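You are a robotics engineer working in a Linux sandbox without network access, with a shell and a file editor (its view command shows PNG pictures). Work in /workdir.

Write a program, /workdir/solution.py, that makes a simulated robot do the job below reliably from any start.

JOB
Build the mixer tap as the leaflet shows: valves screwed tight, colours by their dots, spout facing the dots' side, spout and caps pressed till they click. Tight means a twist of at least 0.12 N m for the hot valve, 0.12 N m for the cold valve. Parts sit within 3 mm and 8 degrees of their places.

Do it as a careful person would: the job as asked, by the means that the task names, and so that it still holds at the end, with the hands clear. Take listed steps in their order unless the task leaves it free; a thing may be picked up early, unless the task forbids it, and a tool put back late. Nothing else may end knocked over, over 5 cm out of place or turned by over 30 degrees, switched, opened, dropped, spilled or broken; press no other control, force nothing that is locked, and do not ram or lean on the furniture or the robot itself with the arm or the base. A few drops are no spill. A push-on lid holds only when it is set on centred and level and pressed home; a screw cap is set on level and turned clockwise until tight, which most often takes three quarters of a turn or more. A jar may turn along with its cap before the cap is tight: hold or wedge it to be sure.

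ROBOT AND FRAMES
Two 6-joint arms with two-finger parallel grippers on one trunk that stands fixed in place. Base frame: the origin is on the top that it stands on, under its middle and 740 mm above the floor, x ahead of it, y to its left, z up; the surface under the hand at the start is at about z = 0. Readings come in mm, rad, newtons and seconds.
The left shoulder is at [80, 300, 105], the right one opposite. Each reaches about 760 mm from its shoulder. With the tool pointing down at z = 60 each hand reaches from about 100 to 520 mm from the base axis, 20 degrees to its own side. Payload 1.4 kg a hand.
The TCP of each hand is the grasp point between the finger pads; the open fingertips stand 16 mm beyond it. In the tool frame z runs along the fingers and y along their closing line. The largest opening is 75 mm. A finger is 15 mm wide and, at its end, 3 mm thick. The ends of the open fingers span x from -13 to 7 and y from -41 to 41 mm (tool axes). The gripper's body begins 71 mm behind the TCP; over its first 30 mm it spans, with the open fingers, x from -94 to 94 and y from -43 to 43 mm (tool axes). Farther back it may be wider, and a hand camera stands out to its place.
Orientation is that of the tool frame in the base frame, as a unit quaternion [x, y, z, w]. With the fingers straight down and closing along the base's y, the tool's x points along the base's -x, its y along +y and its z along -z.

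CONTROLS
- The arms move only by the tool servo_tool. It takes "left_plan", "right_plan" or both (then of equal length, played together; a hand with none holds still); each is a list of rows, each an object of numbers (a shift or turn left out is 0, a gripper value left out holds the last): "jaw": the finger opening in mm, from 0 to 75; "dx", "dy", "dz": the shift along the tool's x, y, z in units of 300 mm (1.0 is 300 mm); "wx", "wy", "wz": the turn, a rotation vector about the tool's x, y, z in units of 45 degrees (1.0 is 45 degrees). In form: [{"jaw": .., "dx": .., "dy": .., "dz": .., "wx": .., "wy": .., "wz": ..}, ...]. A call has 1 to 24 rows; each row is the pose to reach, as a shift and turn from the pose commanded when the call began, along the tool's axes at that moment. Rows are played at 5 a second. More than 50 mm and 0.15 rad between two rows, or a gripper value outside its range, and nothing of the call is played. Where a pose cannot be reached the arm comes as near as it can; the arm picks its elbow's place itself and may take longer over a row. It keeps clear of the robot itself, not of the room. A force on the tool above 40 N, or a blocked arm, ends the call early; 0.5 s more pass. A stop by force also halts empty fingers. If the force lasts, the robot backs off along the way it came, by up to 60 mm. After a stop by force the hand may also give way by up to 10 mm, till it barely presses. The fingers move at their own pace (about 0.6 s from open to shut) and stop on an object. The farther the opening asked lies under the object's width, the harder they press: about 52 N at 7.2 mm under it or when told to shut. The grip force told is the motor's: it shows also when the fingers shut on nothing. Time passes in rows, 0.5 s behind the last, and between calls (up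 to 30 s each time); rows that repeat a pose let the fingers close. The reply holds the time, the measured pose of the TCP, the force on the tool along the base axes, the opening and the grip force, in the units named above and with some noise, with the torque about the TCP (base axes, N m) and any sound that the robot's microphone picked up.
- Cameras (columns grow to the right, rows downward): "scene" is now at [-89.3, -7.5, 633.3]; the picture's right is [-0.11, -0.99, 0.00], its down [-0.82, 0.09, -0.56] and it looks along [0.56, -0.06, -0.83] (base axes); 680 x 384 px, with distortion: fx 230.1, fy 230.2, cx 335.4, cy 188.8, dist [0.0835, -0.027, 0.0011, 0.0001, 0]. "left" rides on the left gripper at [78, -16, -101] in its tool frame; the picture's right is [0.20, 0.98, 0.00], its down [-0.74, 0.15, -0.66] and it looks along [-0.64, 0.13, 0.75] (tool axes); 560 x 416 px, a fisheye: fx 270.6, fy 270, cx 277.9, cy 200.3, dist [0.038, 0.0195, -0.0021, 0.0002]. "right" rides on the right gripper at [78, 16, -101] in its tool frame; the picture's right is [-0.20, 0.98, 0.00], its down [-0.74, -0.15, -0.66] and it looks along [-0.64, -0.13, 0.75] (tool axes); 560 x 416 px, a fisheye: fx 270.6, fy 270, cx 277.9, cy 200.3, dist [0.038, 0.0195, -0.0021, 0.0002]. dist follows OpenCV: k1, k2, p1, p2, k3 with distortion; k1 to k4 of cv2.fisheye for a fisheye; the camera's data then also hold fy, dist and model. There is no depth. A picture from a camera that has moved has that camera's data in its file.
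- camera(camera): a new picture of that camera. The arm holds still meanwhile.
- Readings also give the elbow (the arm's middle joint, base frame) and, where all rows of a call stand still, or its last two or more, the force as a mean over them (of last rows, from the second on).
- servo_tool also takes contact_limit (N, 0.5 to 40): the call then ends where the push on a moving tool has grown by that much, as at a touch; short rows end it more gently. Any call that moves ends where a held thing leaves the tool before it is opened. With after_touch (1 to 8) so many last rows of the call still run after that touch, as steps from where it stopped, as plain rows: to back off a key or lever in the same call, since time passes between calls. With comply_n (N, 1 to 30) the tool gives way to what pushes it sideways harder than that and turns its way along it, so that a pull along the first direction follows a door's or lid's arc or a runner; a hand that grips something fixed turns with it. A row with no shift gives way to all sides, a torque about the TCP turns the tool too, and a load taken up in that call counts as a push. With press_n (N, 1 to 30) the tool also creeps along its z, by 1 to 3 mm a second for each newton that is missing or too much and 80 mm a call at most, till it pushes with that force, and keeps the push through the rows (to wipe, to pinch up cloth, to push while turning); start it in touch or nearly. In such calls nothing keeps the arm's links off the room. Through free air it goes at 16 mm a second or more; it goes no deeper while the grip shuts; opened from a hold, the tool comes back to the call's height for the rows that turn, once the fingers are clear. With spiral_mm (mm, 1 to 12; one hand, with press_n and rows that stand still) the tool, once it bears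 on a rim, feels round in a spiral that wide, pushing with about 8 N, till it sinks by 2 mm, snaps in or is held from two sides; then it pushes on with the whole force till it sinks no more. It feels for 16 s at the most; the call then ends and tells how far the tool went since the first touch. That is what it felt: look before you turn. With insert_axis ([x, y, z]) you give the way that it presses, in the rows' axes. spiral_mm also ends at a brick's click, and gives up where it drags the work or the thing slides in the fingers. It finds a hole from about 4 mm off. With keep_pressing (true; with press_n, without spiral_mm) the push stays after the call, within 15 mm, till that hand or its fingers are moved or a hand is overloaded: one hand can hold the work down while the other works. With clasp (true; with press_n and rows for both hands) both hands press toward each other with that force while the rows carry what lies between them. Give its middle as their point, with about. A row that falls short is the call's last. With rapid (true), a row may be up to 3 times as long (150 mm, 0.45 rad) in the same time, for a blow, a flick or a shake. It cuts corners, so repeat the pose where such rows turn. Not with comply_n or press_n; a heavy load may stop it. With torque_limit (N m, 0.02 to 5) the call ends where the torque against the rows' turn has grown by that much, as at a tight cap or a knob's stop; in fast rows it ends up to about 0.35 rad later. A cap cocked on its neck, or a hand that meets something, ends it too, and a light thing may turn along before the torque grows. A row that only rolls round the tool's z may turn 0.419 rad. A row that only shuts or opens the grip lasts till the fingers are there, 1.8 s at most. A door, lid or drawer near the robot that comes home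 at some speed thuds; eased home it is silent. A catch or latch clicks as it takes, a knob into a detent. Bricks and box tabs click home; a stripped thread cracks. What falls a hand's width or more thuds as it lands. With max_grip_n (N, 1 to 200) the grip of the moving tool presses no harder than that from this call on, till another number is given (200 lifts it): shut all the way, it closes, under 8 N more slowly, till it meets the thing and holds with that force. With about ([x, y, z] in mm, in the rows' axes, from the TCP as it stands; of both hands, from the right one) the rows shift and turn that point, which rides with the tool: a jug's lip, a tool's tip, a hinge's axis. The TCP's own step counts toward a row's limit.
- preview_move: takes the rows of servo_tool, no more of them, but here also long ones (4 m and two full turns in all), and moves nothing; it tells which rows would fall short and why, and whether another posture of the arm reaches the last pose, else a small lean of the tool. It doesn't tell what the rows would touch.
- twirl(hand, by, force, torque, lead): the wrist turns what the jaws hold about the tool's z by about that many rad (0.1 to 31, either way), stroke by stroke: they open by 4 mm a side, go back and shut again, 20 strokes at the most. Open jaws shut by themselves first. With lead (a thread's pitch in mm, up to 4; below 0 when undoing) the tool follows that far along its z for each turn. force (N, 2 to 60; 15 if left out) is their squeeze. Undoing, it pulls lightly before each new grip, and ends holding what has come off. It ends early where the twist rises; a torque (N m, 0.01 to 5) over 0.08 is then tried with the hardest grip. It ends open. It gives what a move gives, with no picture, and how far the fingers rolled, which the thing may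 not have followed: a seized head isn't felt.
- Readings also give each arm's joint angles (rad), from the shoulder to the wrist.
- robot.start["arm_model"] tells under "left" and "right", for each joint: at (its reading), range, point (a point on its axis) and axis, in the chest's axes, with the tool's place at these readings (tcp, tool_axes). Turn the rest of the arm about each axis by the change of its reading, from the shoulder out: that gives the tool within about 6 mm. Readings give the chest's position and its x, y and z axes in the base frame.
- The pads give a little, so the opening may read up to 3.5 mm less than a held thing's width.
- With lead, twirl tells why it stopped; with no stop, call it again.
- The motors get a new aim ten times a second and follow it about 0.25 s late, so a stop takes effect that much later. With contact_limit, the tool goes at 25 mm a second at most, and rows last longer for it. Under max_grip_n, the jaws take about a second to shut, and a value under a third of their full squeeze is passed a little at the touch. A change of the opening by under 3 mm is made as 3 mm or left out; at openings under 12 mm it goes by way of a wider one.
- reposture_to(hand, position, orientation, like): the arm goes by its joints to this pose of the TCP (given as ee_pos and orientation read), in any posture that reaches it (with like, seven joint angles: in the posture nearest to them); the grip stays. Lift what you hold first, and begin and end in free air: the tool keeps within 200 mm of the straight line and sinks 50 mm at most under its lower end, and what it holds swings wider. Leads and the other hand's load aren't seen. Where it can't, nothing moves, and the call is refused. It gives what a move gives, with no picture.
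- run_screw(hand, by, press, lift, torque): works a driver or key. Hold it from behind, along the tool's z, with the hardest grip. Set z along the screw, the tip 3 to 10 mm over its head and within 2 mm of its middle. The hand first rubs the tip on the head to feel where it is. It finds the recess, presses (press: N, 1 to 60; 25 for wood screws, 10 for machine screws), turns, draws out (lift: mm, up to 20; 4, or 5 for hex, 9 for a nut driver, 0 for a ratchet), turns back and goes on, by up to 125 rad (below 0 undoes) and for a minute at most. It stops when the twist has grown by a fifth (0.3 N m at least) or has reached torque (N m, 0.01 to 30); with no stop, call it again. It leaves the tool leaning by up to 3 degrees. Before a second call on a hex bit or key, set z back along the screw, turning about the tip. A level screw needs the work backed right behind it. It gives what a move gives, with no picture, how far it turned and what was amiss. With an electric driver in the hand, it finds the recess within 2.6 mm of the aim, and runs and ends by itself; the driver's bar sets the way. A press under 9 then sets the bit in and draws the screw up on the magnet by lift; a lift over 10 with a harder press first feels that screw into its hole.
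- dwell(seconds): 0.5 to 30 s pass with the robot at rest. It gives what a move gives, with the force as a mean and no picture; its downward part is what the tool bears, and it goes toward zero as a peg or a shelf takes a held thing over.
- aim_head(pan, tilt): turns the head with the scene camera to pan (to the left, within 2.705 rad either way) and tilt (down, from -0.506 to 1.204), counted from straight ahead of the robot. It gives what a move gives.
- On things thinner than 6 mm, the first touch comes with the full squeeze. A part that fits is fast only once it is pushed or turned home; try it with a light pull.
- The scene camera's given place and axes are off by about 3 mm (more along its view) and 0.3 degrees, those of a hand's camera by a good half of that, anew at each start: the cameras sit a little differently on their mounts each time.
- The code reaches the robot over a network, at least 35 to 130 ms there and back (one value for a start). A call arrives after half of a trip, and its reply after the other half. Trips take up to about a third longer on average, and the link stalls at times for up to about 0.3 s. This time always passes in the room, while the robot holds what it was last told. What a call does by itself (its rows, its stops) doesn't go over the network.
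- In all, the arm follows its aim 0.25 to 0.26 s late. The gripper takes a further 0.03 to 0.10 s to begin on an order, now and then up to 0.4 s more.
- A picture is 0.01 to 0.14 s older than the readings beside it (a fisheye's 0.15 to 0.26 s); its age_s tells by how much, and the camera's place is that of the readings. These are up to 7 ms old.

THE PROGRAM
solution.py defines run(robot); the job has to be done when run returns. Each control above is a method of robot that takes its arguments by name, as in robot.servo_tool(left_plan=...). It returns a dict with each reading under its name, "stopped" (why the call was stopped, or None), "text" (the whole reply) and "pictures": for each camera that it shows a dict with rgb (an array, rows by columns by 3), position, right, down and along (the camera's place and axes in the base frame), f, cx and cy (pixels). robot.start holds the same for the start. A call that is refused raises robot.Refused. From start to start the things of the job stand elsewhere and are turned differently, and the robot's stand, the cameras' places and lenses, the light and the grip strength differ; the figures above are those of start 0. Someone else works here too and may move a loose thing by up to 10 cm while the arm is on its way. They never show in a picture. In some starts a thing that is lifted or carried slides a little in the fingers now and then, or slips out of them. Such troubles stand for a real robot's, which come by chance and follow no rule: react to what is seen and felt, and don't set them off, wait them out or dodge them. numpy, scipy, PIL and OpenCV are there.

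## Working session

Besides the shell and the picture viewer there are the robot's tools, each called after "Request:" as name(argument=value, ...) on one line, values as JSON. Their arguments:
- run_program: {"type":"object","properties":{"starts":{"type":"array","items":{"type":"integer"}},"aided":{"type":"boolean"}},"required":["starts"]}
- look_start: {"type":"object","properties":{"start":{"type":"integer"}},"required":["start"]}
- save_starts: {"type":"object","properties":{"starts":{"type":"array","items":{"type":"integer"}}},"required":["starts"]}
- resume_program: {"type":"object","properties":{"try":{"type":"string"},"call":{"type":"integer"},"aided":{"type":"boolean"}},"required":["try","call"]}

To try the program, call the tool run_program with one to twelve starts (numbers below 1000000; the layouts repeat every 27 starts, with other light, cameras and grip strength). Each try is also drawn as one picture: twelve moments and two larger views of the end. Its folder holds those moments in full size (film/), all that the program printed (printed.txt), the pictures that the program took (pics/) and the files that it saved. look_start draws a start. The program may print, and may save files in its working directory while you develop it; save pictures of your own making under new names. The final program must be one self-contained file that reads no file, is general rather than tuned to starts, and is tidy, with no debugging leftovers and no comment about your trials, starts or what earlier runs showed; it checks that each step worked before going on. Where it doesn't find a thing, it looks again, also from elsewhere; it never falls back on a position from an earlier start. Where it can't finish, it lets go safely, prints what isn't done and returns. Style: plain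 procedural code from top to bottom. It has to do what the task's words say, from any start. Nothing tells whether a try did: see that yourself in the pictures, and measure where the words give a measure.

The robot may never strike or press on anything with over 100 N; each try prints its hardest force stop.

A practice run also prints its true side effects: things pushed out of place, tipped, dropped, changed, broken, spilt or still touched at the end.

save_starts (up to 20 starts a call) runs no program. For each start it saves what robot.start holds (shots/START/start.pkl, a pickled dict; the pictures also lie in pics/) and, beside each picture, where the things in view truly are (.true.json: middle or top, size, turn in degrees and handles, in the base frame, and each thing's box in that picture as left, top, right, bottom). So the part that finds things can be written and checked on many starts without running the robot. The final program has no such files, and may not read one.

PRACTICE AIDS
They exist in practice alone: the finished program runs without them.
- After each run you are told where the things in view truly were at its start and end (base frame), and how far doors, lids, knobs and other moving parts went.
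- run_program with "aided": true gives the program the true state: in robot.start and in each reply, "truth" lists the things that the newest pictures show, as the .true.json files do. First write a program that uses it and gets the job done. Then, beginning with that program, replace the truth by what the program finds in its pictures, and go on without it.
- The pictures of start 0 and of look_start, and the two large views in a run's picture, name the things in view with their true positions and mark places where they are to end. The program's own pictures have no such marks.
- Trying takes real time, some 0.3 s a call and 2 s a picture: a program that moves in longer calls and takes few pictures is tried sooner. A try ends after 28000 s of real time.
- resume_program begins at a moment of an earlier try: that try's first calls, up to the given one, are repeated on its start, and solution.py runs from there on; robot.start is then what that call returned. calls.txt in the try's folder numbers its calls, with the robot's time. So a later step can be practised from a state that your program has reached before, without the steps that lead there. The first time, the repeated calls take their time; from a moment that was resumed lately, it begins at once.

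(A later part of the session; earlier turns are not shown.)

```bash
cd /workdir; cat src/d_move.py
```

```text
# ------------------------------------------------------------------ moving

PARK = np.array([0.0, -0.2, 0.8, 0.0, np.pi / 2, 0.0])


def call(name, **arguments):
    try:
        reply = getattr(NOW["robot"], name)(**arguments)
    except NOW["robot"].Refused as refusal:
        reply = dict(stopped="refused", text=str(refusal))
    NOW.update(reply)
    NOW["clicked"] = NOW.get("clicked") or "snap" in reply["text"] or "click" in reply["text"]
    return reply


def send(hand, readings, jaw=None, fresh=False, **options):
    """Plays poses given as the motors would read them. True if no row was stopped or fell short.

    In free air a fresh start from the measured pose takes out the droop; in touch the command is followed on."""
    arm = ARM[hand]
    if fresh or arm["aim"] is None:
        arm["aim"] = read_pose(hand)
    for first in range(0, len(readings), 24):
        rows = []
        for pose in readings[first:first + 24]:
            shift, R = chain(inverse(arm["aim"]), pose)
            values = np.r_[shift / 300, turn_vector(R) / (np.pi / 4)]
            rows.append(dict(zip(("dx", "dy", "dz", "wx", "wy", "wz"), values.tolist())))
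            if jaw is not None:
                rows[-1]["jaw"] = float(np.clip(jaw, 0, 75))
        reply = call("servo_tool", **{hand + "_plan": rows}, **options)
        if reply["stopped"] or "out of reach" in reply["text"]:
            arm["aim"] = None
            return False
        arm["aim"] = pose
    return True


def as_read(hand, pose):
    return forward(hand, joints_for(hand, pose)[0])[0]


def between(a, b, step, hold):
    """Poses on the straight way from a to b, with b repeated."""
    vector = turn_vector(a[1].T @ b[1])
    count = int(max(length(b[0] - a[0]) / step, length(vector) / 0.1)) + 1
    shares = np.r_[np.arange(1, count + 1) / count, np.ones(hold)]
    return [(a[0] + t * (b[0] - a[0]), a[1] @ turn(t * vector)) for t in shares]


def slide(hand, pose, step=12.0, hold=2, jaw=None, fresh=False, **options):
    """Takes the real tool to a pose in a straight line."""
    start = read_pose(hand) if fresh or ARM[hand]["aim"] is None else ARM[hand]["aim"]
    return send(hand, between(start, as_read(hand, pose), step, hold), jaw, fresh, **options)


def nudge(hand, shift, step=4.0, **options):
    """Shifts the commanded pose, whatever the tool bears on."""
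    start = ARM[hand]["aim"] or read_pose(hand)
    return send(hand, between(start, shifted(start, shift), step, 1), **options)


def bear_down(hand, force, shift):
    """Keeps up a downward push while the tool slowly makes this shift."""
    start = ARM[hand]["aim"] or read_pose(hand)
    rows = [shifted(start, share * shift) for share in np.arange(1, 9) / 8]
    return send(hand, rows, press_n=force, insert_axis=(read_pose(hand)[1].T @ -UP).tolist())


def settle(hand, pose, within=0.5):
    """Moves to a near pose in free air, and again while the soft joints leave the tool off it."""
    for _ in range(3):
        if not slide(hand, pose, fresh=True):
            return False
        if length(tool_pose(hand)[0] - pose[0]) < within:
            break
    return True


def follow(hand, corners, jaw=None):
    readings = []
    for a, b in zip(corners, corners[1:]):
        for count in range(1, 400):
            P, R = forward(hand, a + np.linspace(0, 1, count + 1)[:, None] * (b - a))[0]
            if length(np.diff(P, axis=0)).max() < 32 and length(turn_vector(R[:-1].transpose(0, 2, 1) @ R[1:])).max() < 0.11:
                break
        readings += list(zip(P[1:], R[1:])) + [(P[-1], R[-1])]
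    return send(hand, readings + readings[-1:], jaw, fresh=True)


def travel(hand, goal, jaw=None):
    """Takes the arm to these joint readings by a way that is clear of everything. False if it didn't get there."""
    arm = ARM[hand]
    held = arm["held"]
    load = held and load_balls(held["kind"], held["in_hand"])
    margin, slack = (20, 0.02) if arm["calibrated"] else (35, 0.08)
    for share in (1.8, 1, 1, 0.5):
        start = joints(hand)
        path = plan_path(hand, start, goal, max(jaw or 0, opening(hand)), obstacles(hand), load, margin * share, slack)
        if path and follow(hand, path, jaw):
            return True
        if path and NOW["stopped"] and "out of reach" not in NOW["text"]:
            return False
    arm["barred"].append(goal)
    return False


def reach(hand, pose, jaw=None):
    q, room = joints_for(hand, pose)
    return room > 0 and travel(hand, q, jaw)


def set_jaw(hand, jaw, force=200):
    call("servo_tool", **{hand + "_plan": [{"jaw": float(np.clip(jaw, 0, 75))}] * 3}, max_grip_n=force)
    return opening(hand)


def is_parked(hand):
    return length((joints(hand) - PARK) * LEVERS) < 40


def park(hand):
    return is_parked(hand) or travel(hand, PARK)


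def raise_arm(hand):
    """Stands the arm upright over its foot. It keeps within the room it takes up at the start, so this needs no map."""
    start = joints(hand)
    lifted = np.r_[start[0], PARK[1:3], start[3:]]
    follow(hand, [start, lifted, np.r_[start[0], PARK[1:]], PARK])
```

```bash
cd /workdir; cat src/c_plan.py
```

```text
# ------------------------------------------------------------------ choosing grasps

PAD = np.array([-3.0, 0.0, 7.0])
BACK_OFF = 45.0
YAWS = np.radians(np.arange(-180, 180, 15.0))
# How far a part is lifted when picked, and where its foot hovers before it goes in.
LIFT = {"valve": 32.0, "cover": 20.0, "handle": 20.0, "cap": 20.0, "spout": 30.0}
ENTRY_Z = {"valve": SOCKET_TOP, "cover": STEM_TOP, "handle": STEM_TOP, "cap": STEM_TOP, "spout": SOCKET_TOP}
HOVER = 7.0
# The hand sinks by this much while it presses the spout home.
SINK = 20.0
PAST = {"valve": 55.0, "cover": 65.0, "handle": 92.0, "cap": 109.8, "spout": 56.0}
LYING = np.radians(8)
SPOUT_LYING = rot(1, np.radians([94, -94]))
# A part is dragged with the fingertips set on its top: so far along its axis, and so far above that.
CROWN = {"valve": (27.5, 11.5), "cover": (26, 0), "handle": (17, 0), "cap": (12.5, 0)}
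SYMMETRY = {"valve": YAWS, "cover": YAWS, "cap": YAWS, "handle": YAWS[::6], "spout": np.zeros(1)}


def working_hands():
    return [hand for hand in SIDE if ARM[hand]["calibrated"]]


def rate(hand, poses, jaw, solids, load=None, on_table=False):
    """A score for each tool pose from the room in its joints and around it; far below zero where it won't do."""
    q, room = joints_for(hand, poses)
    score = np.full(room.shape, -99.0)
    reached = room > 0.012
    for barred in ARM[hand]["barred"]:
        reached &= length((q - barred) * LEVERS) > 45
    if reached.any():
        gap = clearance(hand, q[reached], jaw, solids, load, on_table=on_table).min(1)
        merit = 1.5 * np.sqrt(np.minimum(room[reached], 0.25) / 0.25) + 1.5 * np.sqrt(np.clip(gap / 10, 0, 1))
        score[reached] = np.where(gap > 1.0, merit - 3, -99)
    return score


def backed(poses, distance):
    return poses[0] - distance * poses[1][..., 2], poses[1]


def some(poses, index):
    return poses[0][index], poses[1][index]


def around(points, axes, floor, pad=PAD):
    """Tool poses that have these points between the pads, as deep as the fingertips allow above the floor."""
    p = points - (axes @ pad[..., None])[..., 0]
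    lowest = p[..., 2] + np.minimum(-11 * axes[..., 2, 0], 5 * axes[..., 2, 0]) + 16 * axes[..., 2, 2]
    back = np.maximum(floor - lowest, 0) / np.maximum(-axes[..., 2, 2], 0.3)
    return p - back[..., None] * axes[..., 2], axes


def family(yaws, z, lean, width, jaw, merit, skew=0, roll=0, pad=PAD):
    """Grasps that differ in their turn about the part's axis. They bring the point at height z on it to pad."""
    return np.array([(yaw, *np.radians([lean, skew, roll]), z, width, jaw, merit, *pad) for yaw in yaws])


def rough_valve_grasps():
    """Grasps that serve only to shift a lying valve: skewed ones turn it as the fingers shut, others pinch it lengthwise."""
    across = [family(YAWS, z, sign * lean, width, jaw + abs(skew) / 3, -abs(lean - 100) / 100 - abs(skew) / 30 - cost, skew)
              for z, width, jaw, cost in ((27.5, 24, 42, 0), (27.5, 24, 32, 0.5), (9, 18, 32, 0.6), (9, 18, 25, 0.8), (56, 8, 24, 1))
              for lean in (55, 75, 98, 120, 135, 143) for sign in (-1, 1) for skew in (-45, -25, 0, 25, 45)]
    lengthwise = [family(np.radians(np.arange(0, 360, 3)), z, 90 + lean, z, z + 16, -cost, 0, sign * (90 + roll),
                         (x + out * np.cos(way), sign * z / 2, deep + out * np.sin(way)))
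                  for z, out, cost in ((46, 5.5, 0.7), (34, 7.5, 1.0)) for sign in (-1, 1)
                  for x, deep, way, lean, roll in ((5, 11, 0, 0, 12), (4.5, 15.5, 0.8, 8, 8), (4.5, 15.5, 0.8, 16, 0),
                                                   (4.5, 15.5, 0.8, 0, 16), (4.5, 15.5, 0.8, 16, 16), (0, 16, 1.57, 12, 0))]
    return across + lengthwise


def grasp_families(kind):
    leans = (-25, -15, 0, 10, 20, 30, 38, 44, 47, 50, 53)
    if kind == "valve":
        return [family(YAWS, 27.5, lean, 24, jaw, -min(abs(lean), 60) / 100 - cost) for jaw, cost in ((42, 0), (33, 0.5))
                for lean in (*range(-75, -50, 3), *range(-45, 61, 15), *range(66, 80, 3))]
    if kind == "handle":
        return [family(YAWS[first::6], 8.5, lean, width, jaw, -abs(lean - 20) / 50 - cost)
                for first, width, jaw, cost in ((0, 57, 75, 0), (3, 30, 48, 1.2)) for lean in leans]
    if kind == "spout":
        return [family([yaw], z, lean, 18, 44, -z / 80 - abs(abs(lean) - 60) / 60)
                for z in (48, 65, 85) for yaw in YAWS for lean in (-90, -75, -60, -45, 30, 45, 60, 75, 90)]
    z, width = (6, 37) if kind == "cover" else (4, 19)
    return [family(YAWS, z + high, lean, width, width + spare, -abs(lean - 20) / 50 - high / 8 - (spare < 18) / 2)
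            for lean in leans for spare in (18, 10) for high in (0, 8 if kind == "cover" else 3)]


def picks(hand, part, pose, solids, rough=False):
    """The best way to take the part at this pose, for each family of grasps that has one."""
    kind, upright = part["kind"], tilt_of(pose[1]) < 0.5
    families = rough_valve_grasps() if rough and not upright else grasp_families(kind)
    member, table = np.repeat(np.arange(len(families)), [len(rows) for rows in families]), np.vstack(families)
    yaw, lean, skew, roll, z, width, jaw, merit = table[:, :8].T
    points, gripped = pose[0] + z[:, None] * pose[1][:, 2], rot(2, skew) @ pose[1]
    axes = gripped @ tool_axes(yaw, lean) @ rot(2, roll)
    tools = around(points, axes, pose[0][2] + (22 if kind == "valve" else 2.5) if upright else 2.0, table[:, 8:])
    askew = np.abs(axes[:, 2, 1]) * (roll == 0)
    score = np.where((axes[:, 2, 2] < 0.02) & (askew < (0.55 if rough else 0.3)), merit - 2 * askew, -99)
    lift, back = LIFT[kind] if upright else 18.0, 30.0 if rough and not upright else BACK_OFF
    score[joints_for(hand, shifted(tools, lift * UP))[1] < 0.012] = -99
    solids = solids + moved(SOLIDS[kind], pose)
    for size in set(jaw):
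        for distance, share in ((0, 0.6), (back, 0.2), (18, 0.2), (9, 0), (0.7 * back, 0)):
            k = np.nonzero((score > -50) & (jaw == size))[0]
            rating = rate(hand, backed(some(tools, k), distance), size, solids, on_table=True)
            score[k] += np.where(rating < -50, -99, rating * share)
    found = []
    for i in set(member[score > -50]):
        k = np.argmax(np.where(member == i, score, -999))
        in_hand = chain(inverse(some(tools, k)), (points[k] - z[k] * gripped[k, :, 2], gripped[k]))
        found.append(dict(hand=hand, tool=some(tools, k), in_hand=in_hand, width=width[k], jaw=jaw[k],
                          lift=lift, back=back, score=score[k], ease=score[k]))
    return sorted(found, key=lambda pick: -pick["score"])


def rate_places(hand, kind, in_hand, width, poses, rise, solids, on_table=False):
    """Scores for setting a held part down at these poses from the height rise, and for letting go there."""
    tools = chain(poses, inverse(in_hand))
    score = rate(hand, shifted(tools, rise * UP), width, solids, load_balls(kind, in_hand))
    for way, share in ((tools, 0.7), (backed(tools, 25), 0.1)):
        k = score > -50
        rating = rate(hand, some(way, k), width + 12, solids, on_table=on_table)
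        score[k] += np.where(rating < -50, -99, rating * share)
    return score


def seat_poses(kind, side):
    """All poses of a part at its place on the board. A valve first rests on top of its thread."""
    turns = SYMMETRY[kind]
    return chain(WORLD["board"], (np.tile([SOCKET_X[side], 0, SEAT_Z[kind] + 5 * (kind == "valve")], (len(turns), 1)), rot(2, turns)))


def best_seat(hand, kind, side, in_hand, width, solids):
    seats = seat_poses(kind, side)
    score = rate_places(hand, kind, in_hand, width, seats, ENTRY_Z[kind] + HOVER + 3 - seats[0][0, 2], solids)
    if kind == "spout":
        score += np.maximum(rate(hand, shifted(chain(seats, inverse(in_hand)), -SINK * UP), width, solids), -3.5) / 2 + 0.4
    return score.max(), some(seats, score.argmax())


def direct_plan(part, pose, side):
    """The best pick, with either hand, from which the part can go straight to its seat."""
    best = None
    for hand in working_hands():
        solids = obstacles(hand, part, other=PARK)
        for pick in picks(hand, part, pose, solids):
            if best and pick["score"] < best["score"]:
                break
            score, seat = best_seat(hand, part["kind"], side, pick["in_hand"], pick["width"], solids)
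            if score > -50 and (not best or score + pick["score"] > best["score"]):
                best = dict(pick, score=score + pick["score"], seat=seat)
    return best


def spot_poses(kind, pose):
    """A part, now at rest at this pose, set on every bare spot of the table at every turn."""
    foot, axes = pose
    gaps = np.min([solid_distance(shape, WORLD["spots"] + 10 * UP) for shape in table_solids() + POST], 0)
    spots, height = WORLD["spots"][gaps > 50], np.zeros(3)
    if kind == "valve":
        level = tool_axes(np.arctan2(*axes[1::-1, 2]), 0)[:, 0] * -np.cos(LYING) - UP * np.sin(LYING)
        axes, height = turn_onto(axes[:, 2], level) @ axes, 11.7 * UP
    turns = rot(2, YAWS) @ axes
    if kind == "spout":
        turns, spots, height = np.vstack([rot(2, YAWS) @ axes for axes in SPOUT_LYING]), WORLD["spots"][gaps > 110], 12.5 * UP
    turned = np.tile(turns, (len(spots), 1, 1))
    return np.repeat(spots, len(turns), 0) + height - turned @ {"valve": 30 * UP, "spout": [0, -35, 80]}.get(kind, np.zeros(3)), turned


def detour_plan(part, side):
    """A pick and a bare spot of the table from which the part can then go straight to its seat."""
    kind, foot = part["kind"], part["pose"][0]
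    poses = spot_poses(kind, part["pose"])
    turned = poses[1]
    handy = {}
    for hand in SIDE:
        heading = -turned[:, :, 2] if kind == "valve" else poses[0] - arm_foot(hand)
        lean = np.radians(45 if kind == "valve" else 20)
        room = joints_for(hand, (poses[0] + 15 * UP, tool_axes(np.arctan2(heading[:, 1], heading[:, 0]), lean)))[1]
        handy[hand] = np.clip(room, 0, 0.25) * 4
    options = []
    for hand in working_hands():
        solids = obstacles(hand, part, other=PARK)
        for pick in picks(hand, part, part["pose"], solids, rough=True)[:6:2]:
            k = np.nonzero(np.maximum(*handy.values()) > 0.3)[0]
            score = pick["score"] + rate_places(hand, kind, pick["in_hand"], pick["width"], some(poses, k), 30, solids, True)
            score -= length(poses[0][k] - foot) / 600
            options += [(value, i, pick) for value, i in zip(score, k) if value > -50]
    best = None
    for hand in SIDE:
        options.sort(key=lambda option: -option[0] - handy[hand][option[1]] - RANDOM.random())
        for value, i, pick in options[:30]:
            onward = direct_plan(part, some(poses, i), side)
            if onward and (not best or value + onward["score"] > best["score"]):
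                best = dict(pick, score=value + onward["score"], spot=some(poses, i))
    return best


def tip_poses(hand, part, point, count):
    """Tool poses that set the shut fingertips down on a point on or beside a part, and their scores."""
    solids, way = obstacles(hand, part, other=PARK), point - arm_foot(hand)
    lean = RANDOM.uniform(0, 1.2, count)
    R = tool_axes(np.arctan2(way[1], way[0]) + RANDOM.normal(0, 0.5, count), lean) @ rot(2, RANDOM.uniform(-2.3, 2.3, count))
    corners = patch([-10, 4], [-1.5, 1.5], 16) @ R.transpose(0, 2, 1)
    weights = np.exp(-corners[..., 2:] / 1.5)
    tools = point - (corners * weights).sum(1) / weights.sum(1), R
    score = rate(hand, shifted(tools, -2 * UP * (point[2] > 5)), 0, solids, on_table=True) - lean
    for rise, share in ((4, 0), (12, 0), (26, 0.3)):
        k = np.nonzero(score > -50)[0]
        rating = rate(hand, shifted(some(tools, k), rise * UP), 0, solids + moved(SOLIDS[part["kind"]], part["pose"]))
        score[k] += np.where(rating < -50, -99, rating * share)
    best = np.argsort(-score - RANDOM.random(count))[:min(25, (score > -50).sum())]
    return some(tools, best), score[best]


def drag_shifts(part):
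    """Shifts along which a part can slide over the table, and how much handier each would leave it."""
    balls, shifts = load_balls(part["kind"], part["pose"]), np.vstack([circle(r, 0, 24) for r in (20, 45, 80, 120)])
    P = balls[:, :3] + np.linspace(0, 1, 13)[:, None, None, None] * shifts[:, None]
    solids = table_solids(part) + POST + arm_mount("left") + arm_mount("right")
    gap = (np.min([solid_distance(shape, P) for shape in solids], 0) - balls[:, 3]).min(2)
    out = np.min([length(P.mean(2) - arm_foot(hand)) for hand in working_hands()], 0)
    handy = np.minimum(gap, 45) / 20 - np.maximum(out - 430, 0) / 60
    free = (gap >= np.minimum(gap[0] - 0.5, 8)).all(0) & on_table(P[-1].mean(1), 70)
    return shifts[free], (handy[-1] - handy[0])[free]


def is_lying_valve(part):
    return part["kind"] == "valve" and tilt_of(part["pose"][1]) > 1


def drag_plan(part, count=4000):
    """A way to set the fingertips on top of a part and draw it to where it is easier to take."""
    if not (is_lying_valve(part) or part["kind"] in ("cover", "handle", "cap")):
        return None
    (shifts, gains), (along, above), best = drag_shifts(part), CROWN[part["kind"]], None
    for hand in working_hands() if len(shifts) else ():
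        solids = obstacles(hand, part, other=PARK)
        tools, scores = tip_poses(hand, part, part["pose"][0] + along * part["pose"][1][:, 2] + above * UP, count)
        for p, R, score in zip(*tools, scores):
            ends = [rate(hand, (p + t * shifts, np.tile(R, (len(shifts), 1, 1))), 0, solids) for t in (0.3, 0.6, 1)]
            value = score + 2 * gains + 0.3 * np.min(ends, 0)
            k = value.argmax()
            if value[k] > (best["score"] if best else -20):
                way = np.linspace(0, 1, int(length(shifts[k]) / 24) + 2)[:, None] * shifts[k]
                best = dict(hand=hand, tool=(p, R), way=way, end=shifted(part["pose"], shifts[k]), score=value[k], gain=gains[k])
    return best if best and best["gain"] > 0.3 or count > 50000 else drag_plan(part, 5 * count) or best


def swing_plan(part):
    """A way to set the fingertips beside the stem of a lying valve and sweep it round till it is easier to take."""
    if not is_lying_valve(part):
        return None
    (foot, axes), best = part["pose"], None
    pivot, along = (foot + 22 * axes[:, 2]) * FLAT, unit(axes[:, 2] * FLAT)

    def ease(pose):
        return max([pick["score"] for hand in working_hands()
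                    for pick in picks(hand, part, pose, obstacles(hand, part, other=PARK), True)], default=-6)

    now = ease(part["pose"])
    for angle in np.radians([-25, 25, -50, 50, -75, 75, -100, 100]):
        turns = rot(2, angle * np.linspace(0, 1, 6))
        poses = pivot + turns @ (foot - pivot), turns @ axes
        balls = np.array([load_balls("valve", pose) for pose in zip(*poses)])
        gap = (np.min([solid_distance(shape, balls[..., :3]) for shape in table_solids(part)], 0) - balls[..., 3]).min(1)
        gain = ease(some(poses, -1)) - now if gap.min() > min(gap[0], 0) - 3 else 0
        behind = -np.sign(angle) * np.cross(UP, along)
        way = np.vstack([39 * along + 14 * behind, turns[1:] @ (39 * along + 7 * behind)])
        for hand in working_hands() if gain > 0.3 else ():
            (p, R), score = tip_poses(hand, part, pivot + way[0] + 1.5 * UP, 8000)
            for shift in way - way[0] if len(score) else ():
                score += 0.1 * rate(hand, (p + shift, R), 0, obstacles(hand, part, other=PARK), on_table=True)
            value = score + 2 * gain - abs(angle) / 2
            if len(score) and score.max() > -8 and (not best or value.max() > best["score"]):
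                best = dict(hand=hand, tool=some((p, R), score.argmax()), way=way - way[0], end=some(poses, -1), score=value.max(), gain=gain)
    return best
```

```bash
cd /workdir; cat src/k_handle.py src/z_run.py
```

```text
# ------------------------------------------------------------------ taking up and letting go

GRIP = {"valve": 200, "cover": 30, "handle": 200, "cap": 200, "spout": 200}
PRESS = 4


def refit(picture, part):
    """Measures a loose part anew where it is expected. False if it doesn't show there."""
    kind, pose = part["kind"], part["pose"]
    cov = doubt(pose, middle(kind, pose), [6, 6, 2], [3, 3, 5] if kind == "valve" else [1, 1, 5])
    if kind == "spout":
        cov = doubt(pose, pose[0], [2, 2, 1], [0.5, 0.5, 1])
    fit = seek_outline(picture, kind, part["side"], pose, cov, table_solids(part), 8 if kind == "spout" else 20, 4)
    if fit["share"] > LEAST_SHARE[kind] and fit["support"] > 15 and (kind != "spout" or fit["strain"] < 12):
        part["pose"] = fit["pose"]
        return True
    return False


def grip_doubt(hand, slide, pivot):
    """Covariance of a held part that may have slid and pivoted between the pads by so much."""
    tool = tool_pose(hand)
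    return doubt(held_pose(hand), tool[0] + tool[1] @ PAD, np.array([1, 0.25, 1]) * slide, np.array([0.4, 1, 0.4]) * pivot, tool[1])


def measure_held(hand, picture, cov, blur=0, over=(np.zeros(3), np.eye(3))):
    """Corrects how the held part sits in the fingers, and returns the doubt left in that; None if it doesn't show.

    over: how the picture shows the surroundings shifted from where they are thought to be."""
    part, tool = ARM[hand]["held"], chain(over, tool_pose(hand))

    def attempt(pivot, slack, reach):
        spin = rot(1, np.radians(pivot))
        start = chain(chain(tool, (PAD - spin @ PAD, spin)), part["in_hand"])
        return refine(picture, part["kind"], part["side"], start, cov + grip_doubt(hand, *slack), blur, table_solids(), reach)

    best = attempt(0, (0, 0), 10)
    others = [attempt(pivot, (1.5, 4), 10) for pivot in (-18, -9, 9, 18) if part["kind"] == "valve"]
    best = max([fit for fit in [best] + others if fit], key=lambda fit: fit["merit"] + 6 * (fit is best), default=None)
    if not best and (picture["camera"] == hand or part["kind"] == "spout"):
        best = attempt(0, (6, 7), 26)
    if best:
        part["in_hand"] = chain(inverse(tool), best["pose"])
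    return best and best["cov"]


def holding(hand):
    """Whether the part is still between the fingers. If it isn't, it will be searched for under the hand."""
    held = ARM[hand]["held"]
    if held and set_jaw(hand, 0, GRIP[held["kind"]]) < 3:
        ARM[hand]["held"] = None
        forget(held)
        search_again(tool_pose(hand)[0] * FLAT)
    return ARM[hand]["held"] is not None


def still_there(part, hand):
    """Looks once more before a part is touched, and measures it anew if it shows well enough for that."""
    picture, before = photograph(hand), part["pose"]
    note_fixtures(picture)
    shown = in_view(picture, load_balls(part["kind"], before)[:, :3], 400).mean() > 0.45
    there = (part.get("in_stand") or shown) and refit(picture, part) or part.get("in_stand") or not shown
    found = part["pose"]
    note_parts(picture)
    if there:
        part["pose"] = found
    else:
        part["range"] = 999
        search_again(before[0])
    return there and any(part is other for other in WORLD["parts"])


def close_in(hand, tool):
    """Brings the open fingers to a grasp along their own direction. False if something holds them off."""
    return settle(hand, backed(tool, 22), 1) and (lower(hand, tool, 6, -tool[1][:, 2], 8) or length(tool_pose(hand)[0] - tool[0]) < 4)


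def pick_up(part, plan):
    """Goes near a part, looks again, and takes it if it is still there. True when it is in the hand."""
    hand, kind, planned = plan["hand"], part["kind"], part["pose"]
    if not (park(OTHER[hand]) and reach(hand, backed(plan["tool"], plan["back"]), plan["jaw"]) and still_there(part, hand)):
        return False
    found = part["pose"]
    tool = chain(found, chain(inverse(planned), plan["tool"]))
    q, room = joints_for(hand, tool)
    if (length(tool[0] - plan["tool"][0]) > 14 or length(turn_vector(found[1] @ planned[1].T)) > 0.25 or room < 0
            or clearance(hand, q, plan["jaw"], obstacles(hand))[0, 1] < -1):
        return False
    if close_in(hand, tool):
        narrowest, widest = (4, 50) if "spot" in plan else (plan["width"] - 6, plan["width"] + 4)
        if kind == "spout":
            narrowest, widest = plan["width"] - 1.8, plan["width"] + 1.8
        if narrowest < set_jaw(hand, 0, GRIP[kind]) < widest or kind == "handle" and abs(opening(hand) - plan["width"]) < 4:
            part.update(pose=None, in_hand=plan["in_hand"], gripped=plan["in_hand"],
                        width=max(plan["width"], opening(hand)), in_stand=False)
            ARM[hand]["held"] = part
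            slide(hand, shifted(tool, plan["lift"] * UP), step=6)
            if holding(hand):
                measure_held(hand, photograph(hand), grip_doubt(hand, 2, 3))
            return ARM[hand]["held"] is not None
    ARM[hand]["barred"].append(q)
    set_jaw(hand, plan["jaw"])
    slide(hand, backed(tool, plan["back"]), fresh=True)
    part["range"] = 0 if part.get("in_stand") else 999
    return False


def drag(part, plan):
    """Goes near a part, looks again, sets the shut fingertips down lightly and draws them along the planned way."""
    hand, planned = plan["hand"], part["pose"]
    if not (park(OTHER[hand]) and reach(hand, shifted(plan["tool"], 26 * UP), 0) and still_there(part, hand)):
        return
    shift = chain(part["pose"], chain(inverse(planned), plan["tool"]))[0] - plan["tool"][0]
    tool = shifted(plan["tool"], shift)
    if length(shift) < 12 and settle(hand, shifted(tool, 8 * UP), 1):
        lower(hand, tool, patience=9)
        going = bear_down(hand, PRESS, np.zeros(3))
        for step in np.diff(plan["way"], axis=0):
            going = going and tool_pose(hand)[0][2] > tool[0][2] - 9 and bear_down(hand, PRESS, step)
        part["pose"] = plan["end"] if going else part["pose"]
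    nudge(hand, 15 * UP, 8)
    slide(hand, shifted(tool_pose(hand), 15 * UP), fresh=True)
    part["range"] = 999


def let_go(hand, pose):
    """Opens the fingers and draws them back from the part, which now lies at this pose."""
    part, tool = ARM[hand]["held"], tool_pose(hand)
    set_jaw(hand, min(opening(hand) + 14, part["width"] + 12))
    ARM[hand]["held"] = None
    part["pose"] = pose
    slide(hand, backed(tool, 25), step=8, fresh=True)


def lower(hand, pose, step=3.0, up=UP, patience=3.5, guided=False):
    """Lowers the tool to a pose in short steps; False if it is held up. Unless guided, it is steered at each step."""
    lag = 0
    while lag < patience:
        above = (tool_pose(hand)[0] - pose[0]) @ up
        if above < 0.6:
            return True
        down = min(above, step)
        if not (nudge(hand, -down * up) if guided else slide(hand, shifted(pose, (above - down) * up), fresh=True)):
            return False
        lag = max(0, lag + max(down, 1.5) - above + (tool_pose(hand)[0] - pose[0]) @ up)
    return False


def put_down(hand, spot):
    """Lays the held part on a spot of the table."""
    part = ARM[hand]["held"]
    tool = chain(spot, inverse(part["gripped"]))
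    if not (reach(hand, shifted(tool, 30 * UP)) and holding(hand)):
        return False
    picture = photograph(hand)
    measure_held(hand, picture, grip_doubt(hand, 2, 3))
    note_parts(picture)
    balls = load_balls(part["kind"], chain(tool, part["in_hand"]))
    if min((solid_distance(shape, balls[:, :3]) - balls[:, 3]).min() for shape in table_solids()) < 8:
        return False
    tool = shifted(tool, (0.5 - (balls[:, 2] - balls[:, 3]).min()) * UP)
    settle(hand, shifted(tool, 8 * UP), 2)
    lower(hand, tool)
    let_go(hand, spot)
    part["range"] = 999
    return True


def set_aside(hand):
    """Lays the held part on the nearest bare spot where it can be let go, as it lay when it was taken."""
    for _ in range(4):
        if not holding(hand):
            return
        part = ARM[hand]["held"]
        poses = spot_poses(part["kind"], part["lay"])
        score = rate_places(hand, part["kind"], part["gripped"], part["width"], poses, 30, obstacles(hand), True)
        score -= length(poses[0] - tool_pose(hand)[0]) / 300 + RANDOM.random(len(score)) / 3
        if score.max() > -50 and put_down(hand, some(poses, score.argmax())):
            return


def run(robot):
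    NOW.update(robot.start, robot=robot)
    note_mounts(robot.start)
    for hand in SIDE:
        raise_arm(hand)
    left_over = list(STEPS)
    if survey_station() and survey_parts():
        while left_over and mount(*left_over[0]):
            left_over.pop(0)
        for part in WORLD["parts"] if not left_over else ():
            if part["seated"] and part["kind"] == "handle":
                square_up(part)
        for hand in SIDE:
            set_aside(hand)
            park(hand)
    if left_over:
        print("Not done:", ", ".join(f"{side} {kind}" if side else kind for kind, side in left_over))
    else:
        print("The tap is built.")
```

```bash
cd /workdir; cat src/l_mount.py
```

```text
# ------------------------------------------------------------------ putting parts in their places

# Offsets for the trials at a seat, along and across the direction in which the held part's place is least sure.
TRIALS = [(0, 0), (0, 0), (0, 0), (-2, 0), (2, 0), (0, 2), (0, -2), (-4.5, 0), (4.5, 0)]
# The doubt in its place with which a part is tried.
SURE = {"valve": 0.9, "cover": 3.0, "handle": 1.2, "cap": 1.2, "spout": 0.7}
THREAD, PITCH = 5.0, 5.0 / 3
FLATS = np.pi / 3
TIGHT = 0.3
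CLICKING = ("cap", "spout")
SQUARE = np.radians(3.5)


def board_in(picture):
    """The board as this picture shows it, and the doubt in that: near the hand it is truer than the calibration."""
    board, fit = WORLD["board"], measure_board(picture, False, 0.42, 15)
    return (fit["pose"], 2 * fit["cov"]) if fit else (board, doubt(board, picture["eye"], 2, 0.6))


def push_down(hand, force, **options):
    down = (read_pose(hand)[1].T @ -UP).tolist()
    send(hand, [ARM[hand]["aim"] or read_pose(hand)] * 10, press_n=force, insert_axis=down, **options)


def bear(hand, push, axes):
    """A step toward pushing straight down with this force, while the soft joints try to turn the tool from these axes."""
    force, now = np.array(NOW[hand + "_ft_force"]), read_pose(hand)
    aim = ARM[hand]["aim"] or now
    shift = unit(force * FLAT) * np.clip(0.7 * (length(force * FLAT) - 2), 0, 8) + np.clip(0.9 * (force[2] - push), -8, 8) * UP
    return send(hand, [(aim[0] + shift, turn(0.6 * turn_vector(axes @ now[1].T)) @ aim[1])] * 2)


def ease_off(hand, axes):
    """Gives way till the tool hardly presses any more, but no higher than the arm can have been bent."""
    ceiling = read_pose(hand)[0][2] + 0.5 * NOW[hand + "_ft_force"][2] + 1
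    for _ in range(25):
        force = np.array(NOW[hand + "_ft_force"])
        if force[2] < 5 and length(force * FLAT) < 9 or read_pose(hand)[0][2] > ceiling:
            break
        bear(hand, 1.5, axes)


def least_sure(cov):
    """The largest level spread of a place, and its direction."""
    values, vectors = np.linalg.eigh(cov[..., :2, :2])
    return np.sqrt(values[..., 1]), vectors[..., 1]


def watch(hand, point, merit):
    """Brings the free hand to a view of a point on the held part. merit rates the camera's places; zero won't do."""
    other = OTHER[hand]
    views = [view_options(other, point, near, far, openness=10) for near, far in ((140, 300), (300, 600))]
    q, score = (np.concatenate(values) for values in zip(*views))
    if not (ARM[other]["calibrated"] and len(q)):
        return False
    lowered, worth = moved(arm_solids(hand, joints(hand)), (-30 * UP, np.eye(3))), merit(true_camera(other, q)[0])
    score = np.where((worth > 0) & (clearance(other, q, 75, lowered)[:, 1] > 14), score + 8 * worth, -99)
    return any(score[k] > -50 and travel(other, q[k], 75) for k in np.argsort(-score)[:2])


def observe(hand, camera, board, cov):
    """Measures the held part against the board in a new picture. Returns the doubt left; None if it doesn't show."""
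    picture = photograph(camera)
    seen, blur = board_in(picture)
    return measure_held(hand, picture, cov, carried(blur, held_pose(hand)[0] - seen[0]), chain(seen, inverse(board)))


def locate_held(hand, board, cov, views):
    """Measures the held part with both hands' cameras, and from up to so many new views while its place is in doubt."""
    def merit(eyes):
        way = held_pose(hand)[0] - eyes
        along = way[:, :, None] * way[:, None]
        error = (length(way)[:, None, None] ** 2 * np.eye(3) - along) / 500 ** 2 + along / 60 ** 2
        after = least_sure(np.linalg.inv(np.linalg.inv(cov[:3, :3]) + np.linalg.inv(error)))[0]
        return np.maximum(0.85 - after / least_sure(cov)[0], 0)

    def looked(camera):
        left = observe(hand, camera, board, cov)
        return cov if left is None else left

    cov = looked(hand)
    if not is_parked(OTHER[hand]):
        cov = looked(OTHER[hand])
    for _ in range(views):
        if least_sure(cov)[0] < SURE[ARM[hand]["held"]["kind"]] or not watch(hand, held_pose(hand)[0] + 6 * UP, merit):
            break
        cov = looked(OTHER[hand])
    return cov


def feed(hand, seat):
    """Feeds the held part past the mouth of its seat, which is given in the board's frame. True if it shows there."""
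    part, board = ARM[hand]["held"], WORLD["board"]
    kind, entry = part["kind"], ENTRY_Z[part["kind"]]

    def tool_at(z, aside=0):
        return shifted(chain(chain(board, (seat[0] * FLAT + z * UP, seat[1])), inverse(part["in_hand"])), aside)

    def stirred(cov, slide, pivot):
        return cov + grip_doubt(hand, slide, pivot) + doubt(seat, seat[0], slide / 2, 0.2)

    if not (reach(hand, tool_at(entry + HOVER + 3)) and holding(hand)):
        return False
    board, cov = board_in(photograph(hand))[0], np.zeros((6, 6))
    for trial, (along, across) in enumerate(TRIALS):
        for views in (2, 1, 0):
            cov = locate_held(hand, board, stirred(cov, 2.5, 3) if views == 2 and trial % 3 == 0 else stirred(cov, 0.4, 0.2), views)
            way = np.r_[least_sure(cov)[1], 0]
            aside = along * way + across * np.cross(UP, way)
            goal, tool = tool_at(entry + HOVER, aside), tool_pose(hand)
            q, room = joints_for(hand, tool_at(seat[0][2]))
            if length(turn_vector(goal[1] @ tool[1].T)) > 0.17 or room < 0 or clearance(hand, q, opening(hand), table_solids()).min() < -3:
                return False
            settle(hand, goal, 0.7)
            if length((goal[0] - tool[0]) * FLAT) < 2.5:
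                break
        axes = read_pose(hand)[1]
        lower(hand, tool_at(entry - 1, aside), patience=4.5)
        if not lower(hand, tool_at(seat[0][2] + (2 if kind == "spout" else -2)), 3, patience=6, guided=True) and kind == "valve" and trial > 1:
            push_down(hand, 10, spiral_mm=4)
        if NOW["clicked"]:
            return True
        if not holding(hand):
            return False
        ease_off(hand, axes)
        cov = locate_held(hand, board, stirred(cov, 1.5, 2), 0)
        foot = chain(inverse(board), held_pose(hand))[0]
        if foot[2] < PAST[kind] and length((foot - seat[0]) * FLAT) < 6:
            return True
        if abs(foot[2] - entry) < 6:
            gain = cov[2] / (cov[2, 2] + 0.5)
            part["in_hand"] = chain(inverse(tool_pose(hand)), nudged(held_pose(hand), gain * (entry + 0.3 - foot[2])))
            cov = cov - np.outer(gain, cov[2])
        nudge(hand, (entry + HOVER - foot[2]) * UP)
        settle(hand, shifted(tool_pose(hand), (entry + HOVER + 2 - held_pose(hand)[0][2]) * UP), 2)
    return False


def face_front(hand, part):
    """Turns the spout, gripped loose in its socket, till its outlet is straight ahead. After the click it is locked."""
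    foot, axes = part["pose"]
    outlet = foot + axes @ SPOUT_LINE[-2]
    for _ in range(4):
        if not watch(hand, outlet, lambda eyes: np.maximum(3 * length(np.cross(unit(outlet - eyes), axes[:, 0])) - 2.2, 0.01)):
            break
        seen = off_seat(photograph(OTHER[hand]), part, [0.4, 0.4, 2], 1.2, np.radians(np.arange(-15, 16, 3)))
        if seen and seen["blur"] < np.radians(1):
            if abs(seen["yaw"]) < np.radians(1.5):
                break
            back = rot(2, -seen["yaw"])
            slide(hand, chain((foot - back @ foot, back), tool_pose(hand)), fresh=True)
    park(OTHER[hand])


def press_home(hand, part):
    """Pushes the held part down, harder step by step, till there is a click. Then takes the push off."""
    if part["kind"] == "spout" and not NOW["clicked"]:
        face_front(hand, part)
    (start, axes), push = read_pose(hand), 6.0
    for _ in range(45):
        if NOW["clicked"] or length((read_pose(hand)[0] - start) * [2, 2, 1]) > 32 or not bear(hand, push, axes):
            break
        push += 2 if length(NOW[hand + "_ft_force"] * FLAT) < 7 else 0.3
    ease_off(hand, axes)


def release(plan):
    set_jaw(plan["hand"], plan["jaw"])
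    slide(plan["hand"], backed(tool_pose(plan["hand"]), BACK_OFF), fresh=True)


def take_again(part, pose):
    """Takes a fresh hold of a part that stands on the board at this pose. Returns the grasp, or None."""
    kind = part["kind"]
    plans = [pick for hand in working_hands() for pick in picks(hand, part, pose, obstacles(hand, part, other=PARK))]
    plan = max(plans, key=lambda pick: pick["score"] - 8 * pick["tool"][1][2, 2] * (kind != "spout") + RANDOM.random() / 2, default=None)
    hand = plan and plan["hand"]
    if not (plan and park(OTHER[hand]) and reach(hand, backed(plan["tool"], BACK_OFF), plan["jaw"])):
        return None
    tool = chain(board_in(photograph(hand))[0], chain(inverse(WORLD["board"]), plan["tool"]))
    if close_in(hand, tool) and abs(set_jaw(hand, 0, GRIP[kind]) - plan["width"]) < 5:
        return plan
    release(plan)
    return None


def press_again(part, high):
    """Presses a part home that stands this high over its seat."""
    plan = take_again(part, shifted(part["pose"], high * UP))
    if plan:
        if part["kind"] in CLICKING:
            press_home(plan["hand"], part)
        else:
            axes = read_pose(plan["hand"])[1]
            push_down(plan["hand"], 10, spiral_mm=3)
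            ease_off(plan["hand"], axes)
        release(plan)


def off_seat(picture, part, shifts=(0.4, 0.4, 5), tilt=0.5, turns=(0,)):
    """How far over its seat a picture shows a part, how far turned, and the doubt in that turn. None if it isn't there."""
    kind, board = part["kind"], board_in(picture)[0]
    seat = chain(board, chain(inverse(WORLD["board"]), part["pose"]))
    others = table_solids(part, WORLD["board"]) + moved(SOLIDS["board"], board)
    cov = doubt(seat, seat[0], shifts, [tilt, tilt, 5])
    fits = [seek_outline(picture, kind, part["side"], (seat[0], rot(2, angle) @ seat[1]), cov, others, 4 + 2 * shifts[2]) for angle in turns]
    fit = max(fits, key=lambda fit: fit["merit"])
    if fit["share"] < LEAST_SHARE[kind]:
        return None
    return dict(high=(fit["pose"][0] - seat[0])[2], yaw=yaw_of(fit["pose"][1] @ seat[1].T), blur=np.sqrt(fit["cov"][5, 5]))


def checked_height(hand, part):
    """How far over its seat a part stands, as this hand or else a view from elsewhere shows it; None if it isn't there."""
    seen = off_seat(photograph(hand), part)
    for near, far in ((150, 220), (200, 280)):
        if seen is None or seen["high"] > 2.5:
            picture = look_at(middle(part["kind"], part["pose"]), near, far, part)
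            seen = picture and off_seat(picture, part) or seen
    return seen and seen["high"]


def square_up(part):
    """Looks at a mounted handle, and turns it back if two views in a row show that it isn't square to the board."""
    foot, axes = part["pose"]
    last = None
    for _ in range(8):
        picture = look_at(foot + 10 * UP, 150, 230, part)
        seen = picture and off_seat(picture, part, [0.4, 0.4, 0.6], 0.5, np.radians(np.arange(-40, 41, 10)))
        if not seen:
            continue
        if abs(seen["yaw"]) < SQUARE:
            return
        agreed, last = last is not None and abs(seen["yaw"] - last) < SQUARE, seen["yaw"]
        plan = agreed and take_again(part, (foot, rot(2, last) @ axes))
        if plan:
            back, last = rot(2, -last), None
            settle(plan["hand"], chain((foot - back @ foot, back), tool_pose(plan["hand"])), 1)
            release(plan)


def nut_grips(board, side, yaws, lean, high):
    """Tool poses that hold the nut of a valve standing this high over its seat."""
    foot = board[0] + board[1] @ [SOCKET_X[side], 0, SEAT_Z["valve"]] + np.reshape(high, (-1, 1)) * UP
    return around(foot + 27.5 * UP, tool_axes(yaws, lean), foot[:, 2] + 23.5)


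def stroke_plan(side):
    """The hand, lean, first heading and sweep that turn a valve farthest at one go."""
    yaws, options = np.radians(np.arange(360, -360, -5.0)), []
    for hand in SIDE:
        solids = obstacles(hand, other=PARK)
        for lean in np.radians([0, 12, 24, 36, 48, -12]):
            tools = nut_grips(WORLD["board"], side, yaws, lean, 2)
            good = (rate(hand, tools, 42, solids) > -2) & (joints_for(hand, backed(tools, BACK_OFF))[1] > 0.03)
            run = 0
            for yaw, usable_here in zip(yaws, good & ARM[hand]["calibrated"]):
                run = run + 1 if usable_here else 0
                sweep = np.radians(5 * (run - 1))
                options.append((min(sweep, 3.7) - 2.5 * abs(lean) + 0.1 * sweep, hand, lean, yaw + sweep, sweep))
    return max((option for option in options if option[4] > 0.65), default=[0])[1:]


def screw_down(part):
    """Turns a valve clockwise, stroke by stroke, till it twice resists with a firm twist and shows at its seat."""
    side, plan = part["side"], stroke_plan(part["side"])
    if not plan:
        return False
    hand, lean, first, sweep = plan
    board, turned = WORLD["board"], 0.0

    def grips(yaws, turns):
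        return nut_grips(board, side, np.atleast_1d(yaws), lean, np.maximum(THREAD - PITCH * turns / (2 * np.pi) - 0.5, 0))

    def swing(start, end, turns, **options):
        yaws = np.linspace(start, end, int(abs(end - start) / 0.135) + 2)[1:]
        poses = zip(*grips(yaws, turns + max(start - end, 0) * np.linspace(0, 1, len(yaws))))
        return send(hand, [as_read(hand, pose) for pose in poses], **options)

    if not (park(OTHER[hand]) and reach(hand, backed(some(grips(first, 0), 0), BACK_OFF), 42)):
        return False
    board, yaw, stops = board_in(photograph(hand))[0], first, 0
    for _ in range(40):
        if turned > 5 * 2 * np.pi or not settle(hand, some(grips(yaw, turned), 0), 1) or not 19 < set_jaw(hand, 0, 30) < 27:
            break
        end = max(first - sweep, yaw - 3.45)
        while stops < 2 and yaw > end + 0.25:
            before = tool_pose(hand)[1]
            free = swing(yaw, end, turned, torque_limit=TIGHT)
            gone = yaw - end if free else -turn_vector(tool_pose(hand)[1] @ before.T)[2]
            resisted = "torque" in (NOW["stopped"] or "")
            yaw, turned, stops = yaw - gone, turned + gone, 0 if not resisted else stops + 1 if gone < 0.35 else 1
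            if not resisted:
                break
        if stops == 2:
            break
        set_jaw(hand, 42)
        back = min(yaw + FLATS * max(np.floor((first - yaw) / FLATS + 0.01), 1), first)
        swing(yaw, back, turned, fresh=True)
        yaw = back
    set_jaw(hand, 42)
    slide(hand, backed(tool_pose(hand), BACK_OFF), fresh=True)
    high = checked_height(hand, part)
    return stops == 2 and high is not None and high < 2.5


def see_home(hand, part):
    """Checks that a part is down on its seat and has clicked if it should, and presses it again till it is so."""
    for _ in range(4):
        high = checked_height(hand, part)
        if part["kind"] in CLICKING and NOW["clicked"]:
            return True
        if high is None:
            forget(part)
            part["seated"] = False
            search_again(part["pose"][0] * FLAT)
            return False
        if part["kind"] not in CLICKING and high < 2.5:
            return True
        press_again(part, max(high, 1.5))
    return False


def put_in_place(hand, side, loosely):
    """Takes the held part to its seat and, unless it is only to stand there loosely, makes it fast and checks it."""
    part, NOW["clicked"] = ARM[hand]["held"], False
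    kind = part["kind"]
    for _ in range(3):
        score, seat = best_seat(hand, kind, side, part["in_hand"], part["width"], obstacles(hand))
        fed = score > -50 and feed(hand, chain(inverse(WORLD["board"]), seat))
        if fed or not ARM[hand]["held"]:
            break
    if not (fed and kind == "spout"):
        park(OTHER[hand])
    if not fed:
        return False
    if kind in CLICKING and not loosely:
        press_home(hand, dict(part, pose=seat))
    part.update(seated=True, clicked=NOW["clicked"])
    let_go(hand, seat)
    if kind == "valve":
        part["pose"] = shifted(seat, -THREAD * UP)
        return screw_down(part) or screw_down(part)
    return loosely or see_home(hand, part)


def plan_for(parts, side):
    """The part to take next and how: straight to its seat, by way of a better spot, or first dragged out of a tight place."""
    tight = []
    for planner in (lambda part: direct_plan(part, part["pose"], side), lambda part: detour_plan(part, side), swing_plan, drag_plan):
        plans = [(part, plan) for part in parts for plan in [planner(part)] if plan]
        for part, plan in sorted(plans, key=lambda pair: -pair[1]["score"]):
            if plan["gain"] > 0.3 if "gain" in plan else plan["score"] > -3.3 or "spot" in plan and plan["ease"] > -2.6:
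                return part, plan
            tight.append((part, plan))
    return tight[0] if tight else (None, None)


def mount(kind, side, loosely=False):
    """Finds a part of this kind and gets it to its seat, trying again after whatever goes amiss on the way.

    Where the spout on its stand bars the way to a part, it waits loosely in its socket till its turn comes."""
    for part in WORLD["parts"]:
        if kind == part["kind"] == "spout" and part["seated"]:
            NOW["clicked"] = part["clicked"]
            return see_home(working_hands()[0], part)
    for _ in range(20):
        parts = find_parts(kind, side, 1)
        if not parts:
            return False
        part, plan = plan_for(parts, side)
        if not plan or plan.get("gain", 9) < 0.6:
            spouts = [spout for spout in loose_parts("spout") if spout is not parts[0] and length(spout["pose"][0] - parts[0]["pose"][0]) < 250]
            if spouts and mount("spout", None, True):
                continue
        if not plan:
            for part in parts:
                part["range"] = 0 if part.get("in_stand") else 999
            continue
        hand, part["lay"] = plan["hand"], part["pose"]
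        if "way" in plan:
            drag(part, plan)
            continue
        if not pick_up(part, plan):
            continue
        if "spot" in plan:
            put_down(hand, plan["spot"])
        else:
            done = put_in_place(hand, side, loosely)
            if part["seated"]:
                return done
        set_aside(hand)
    return False
```

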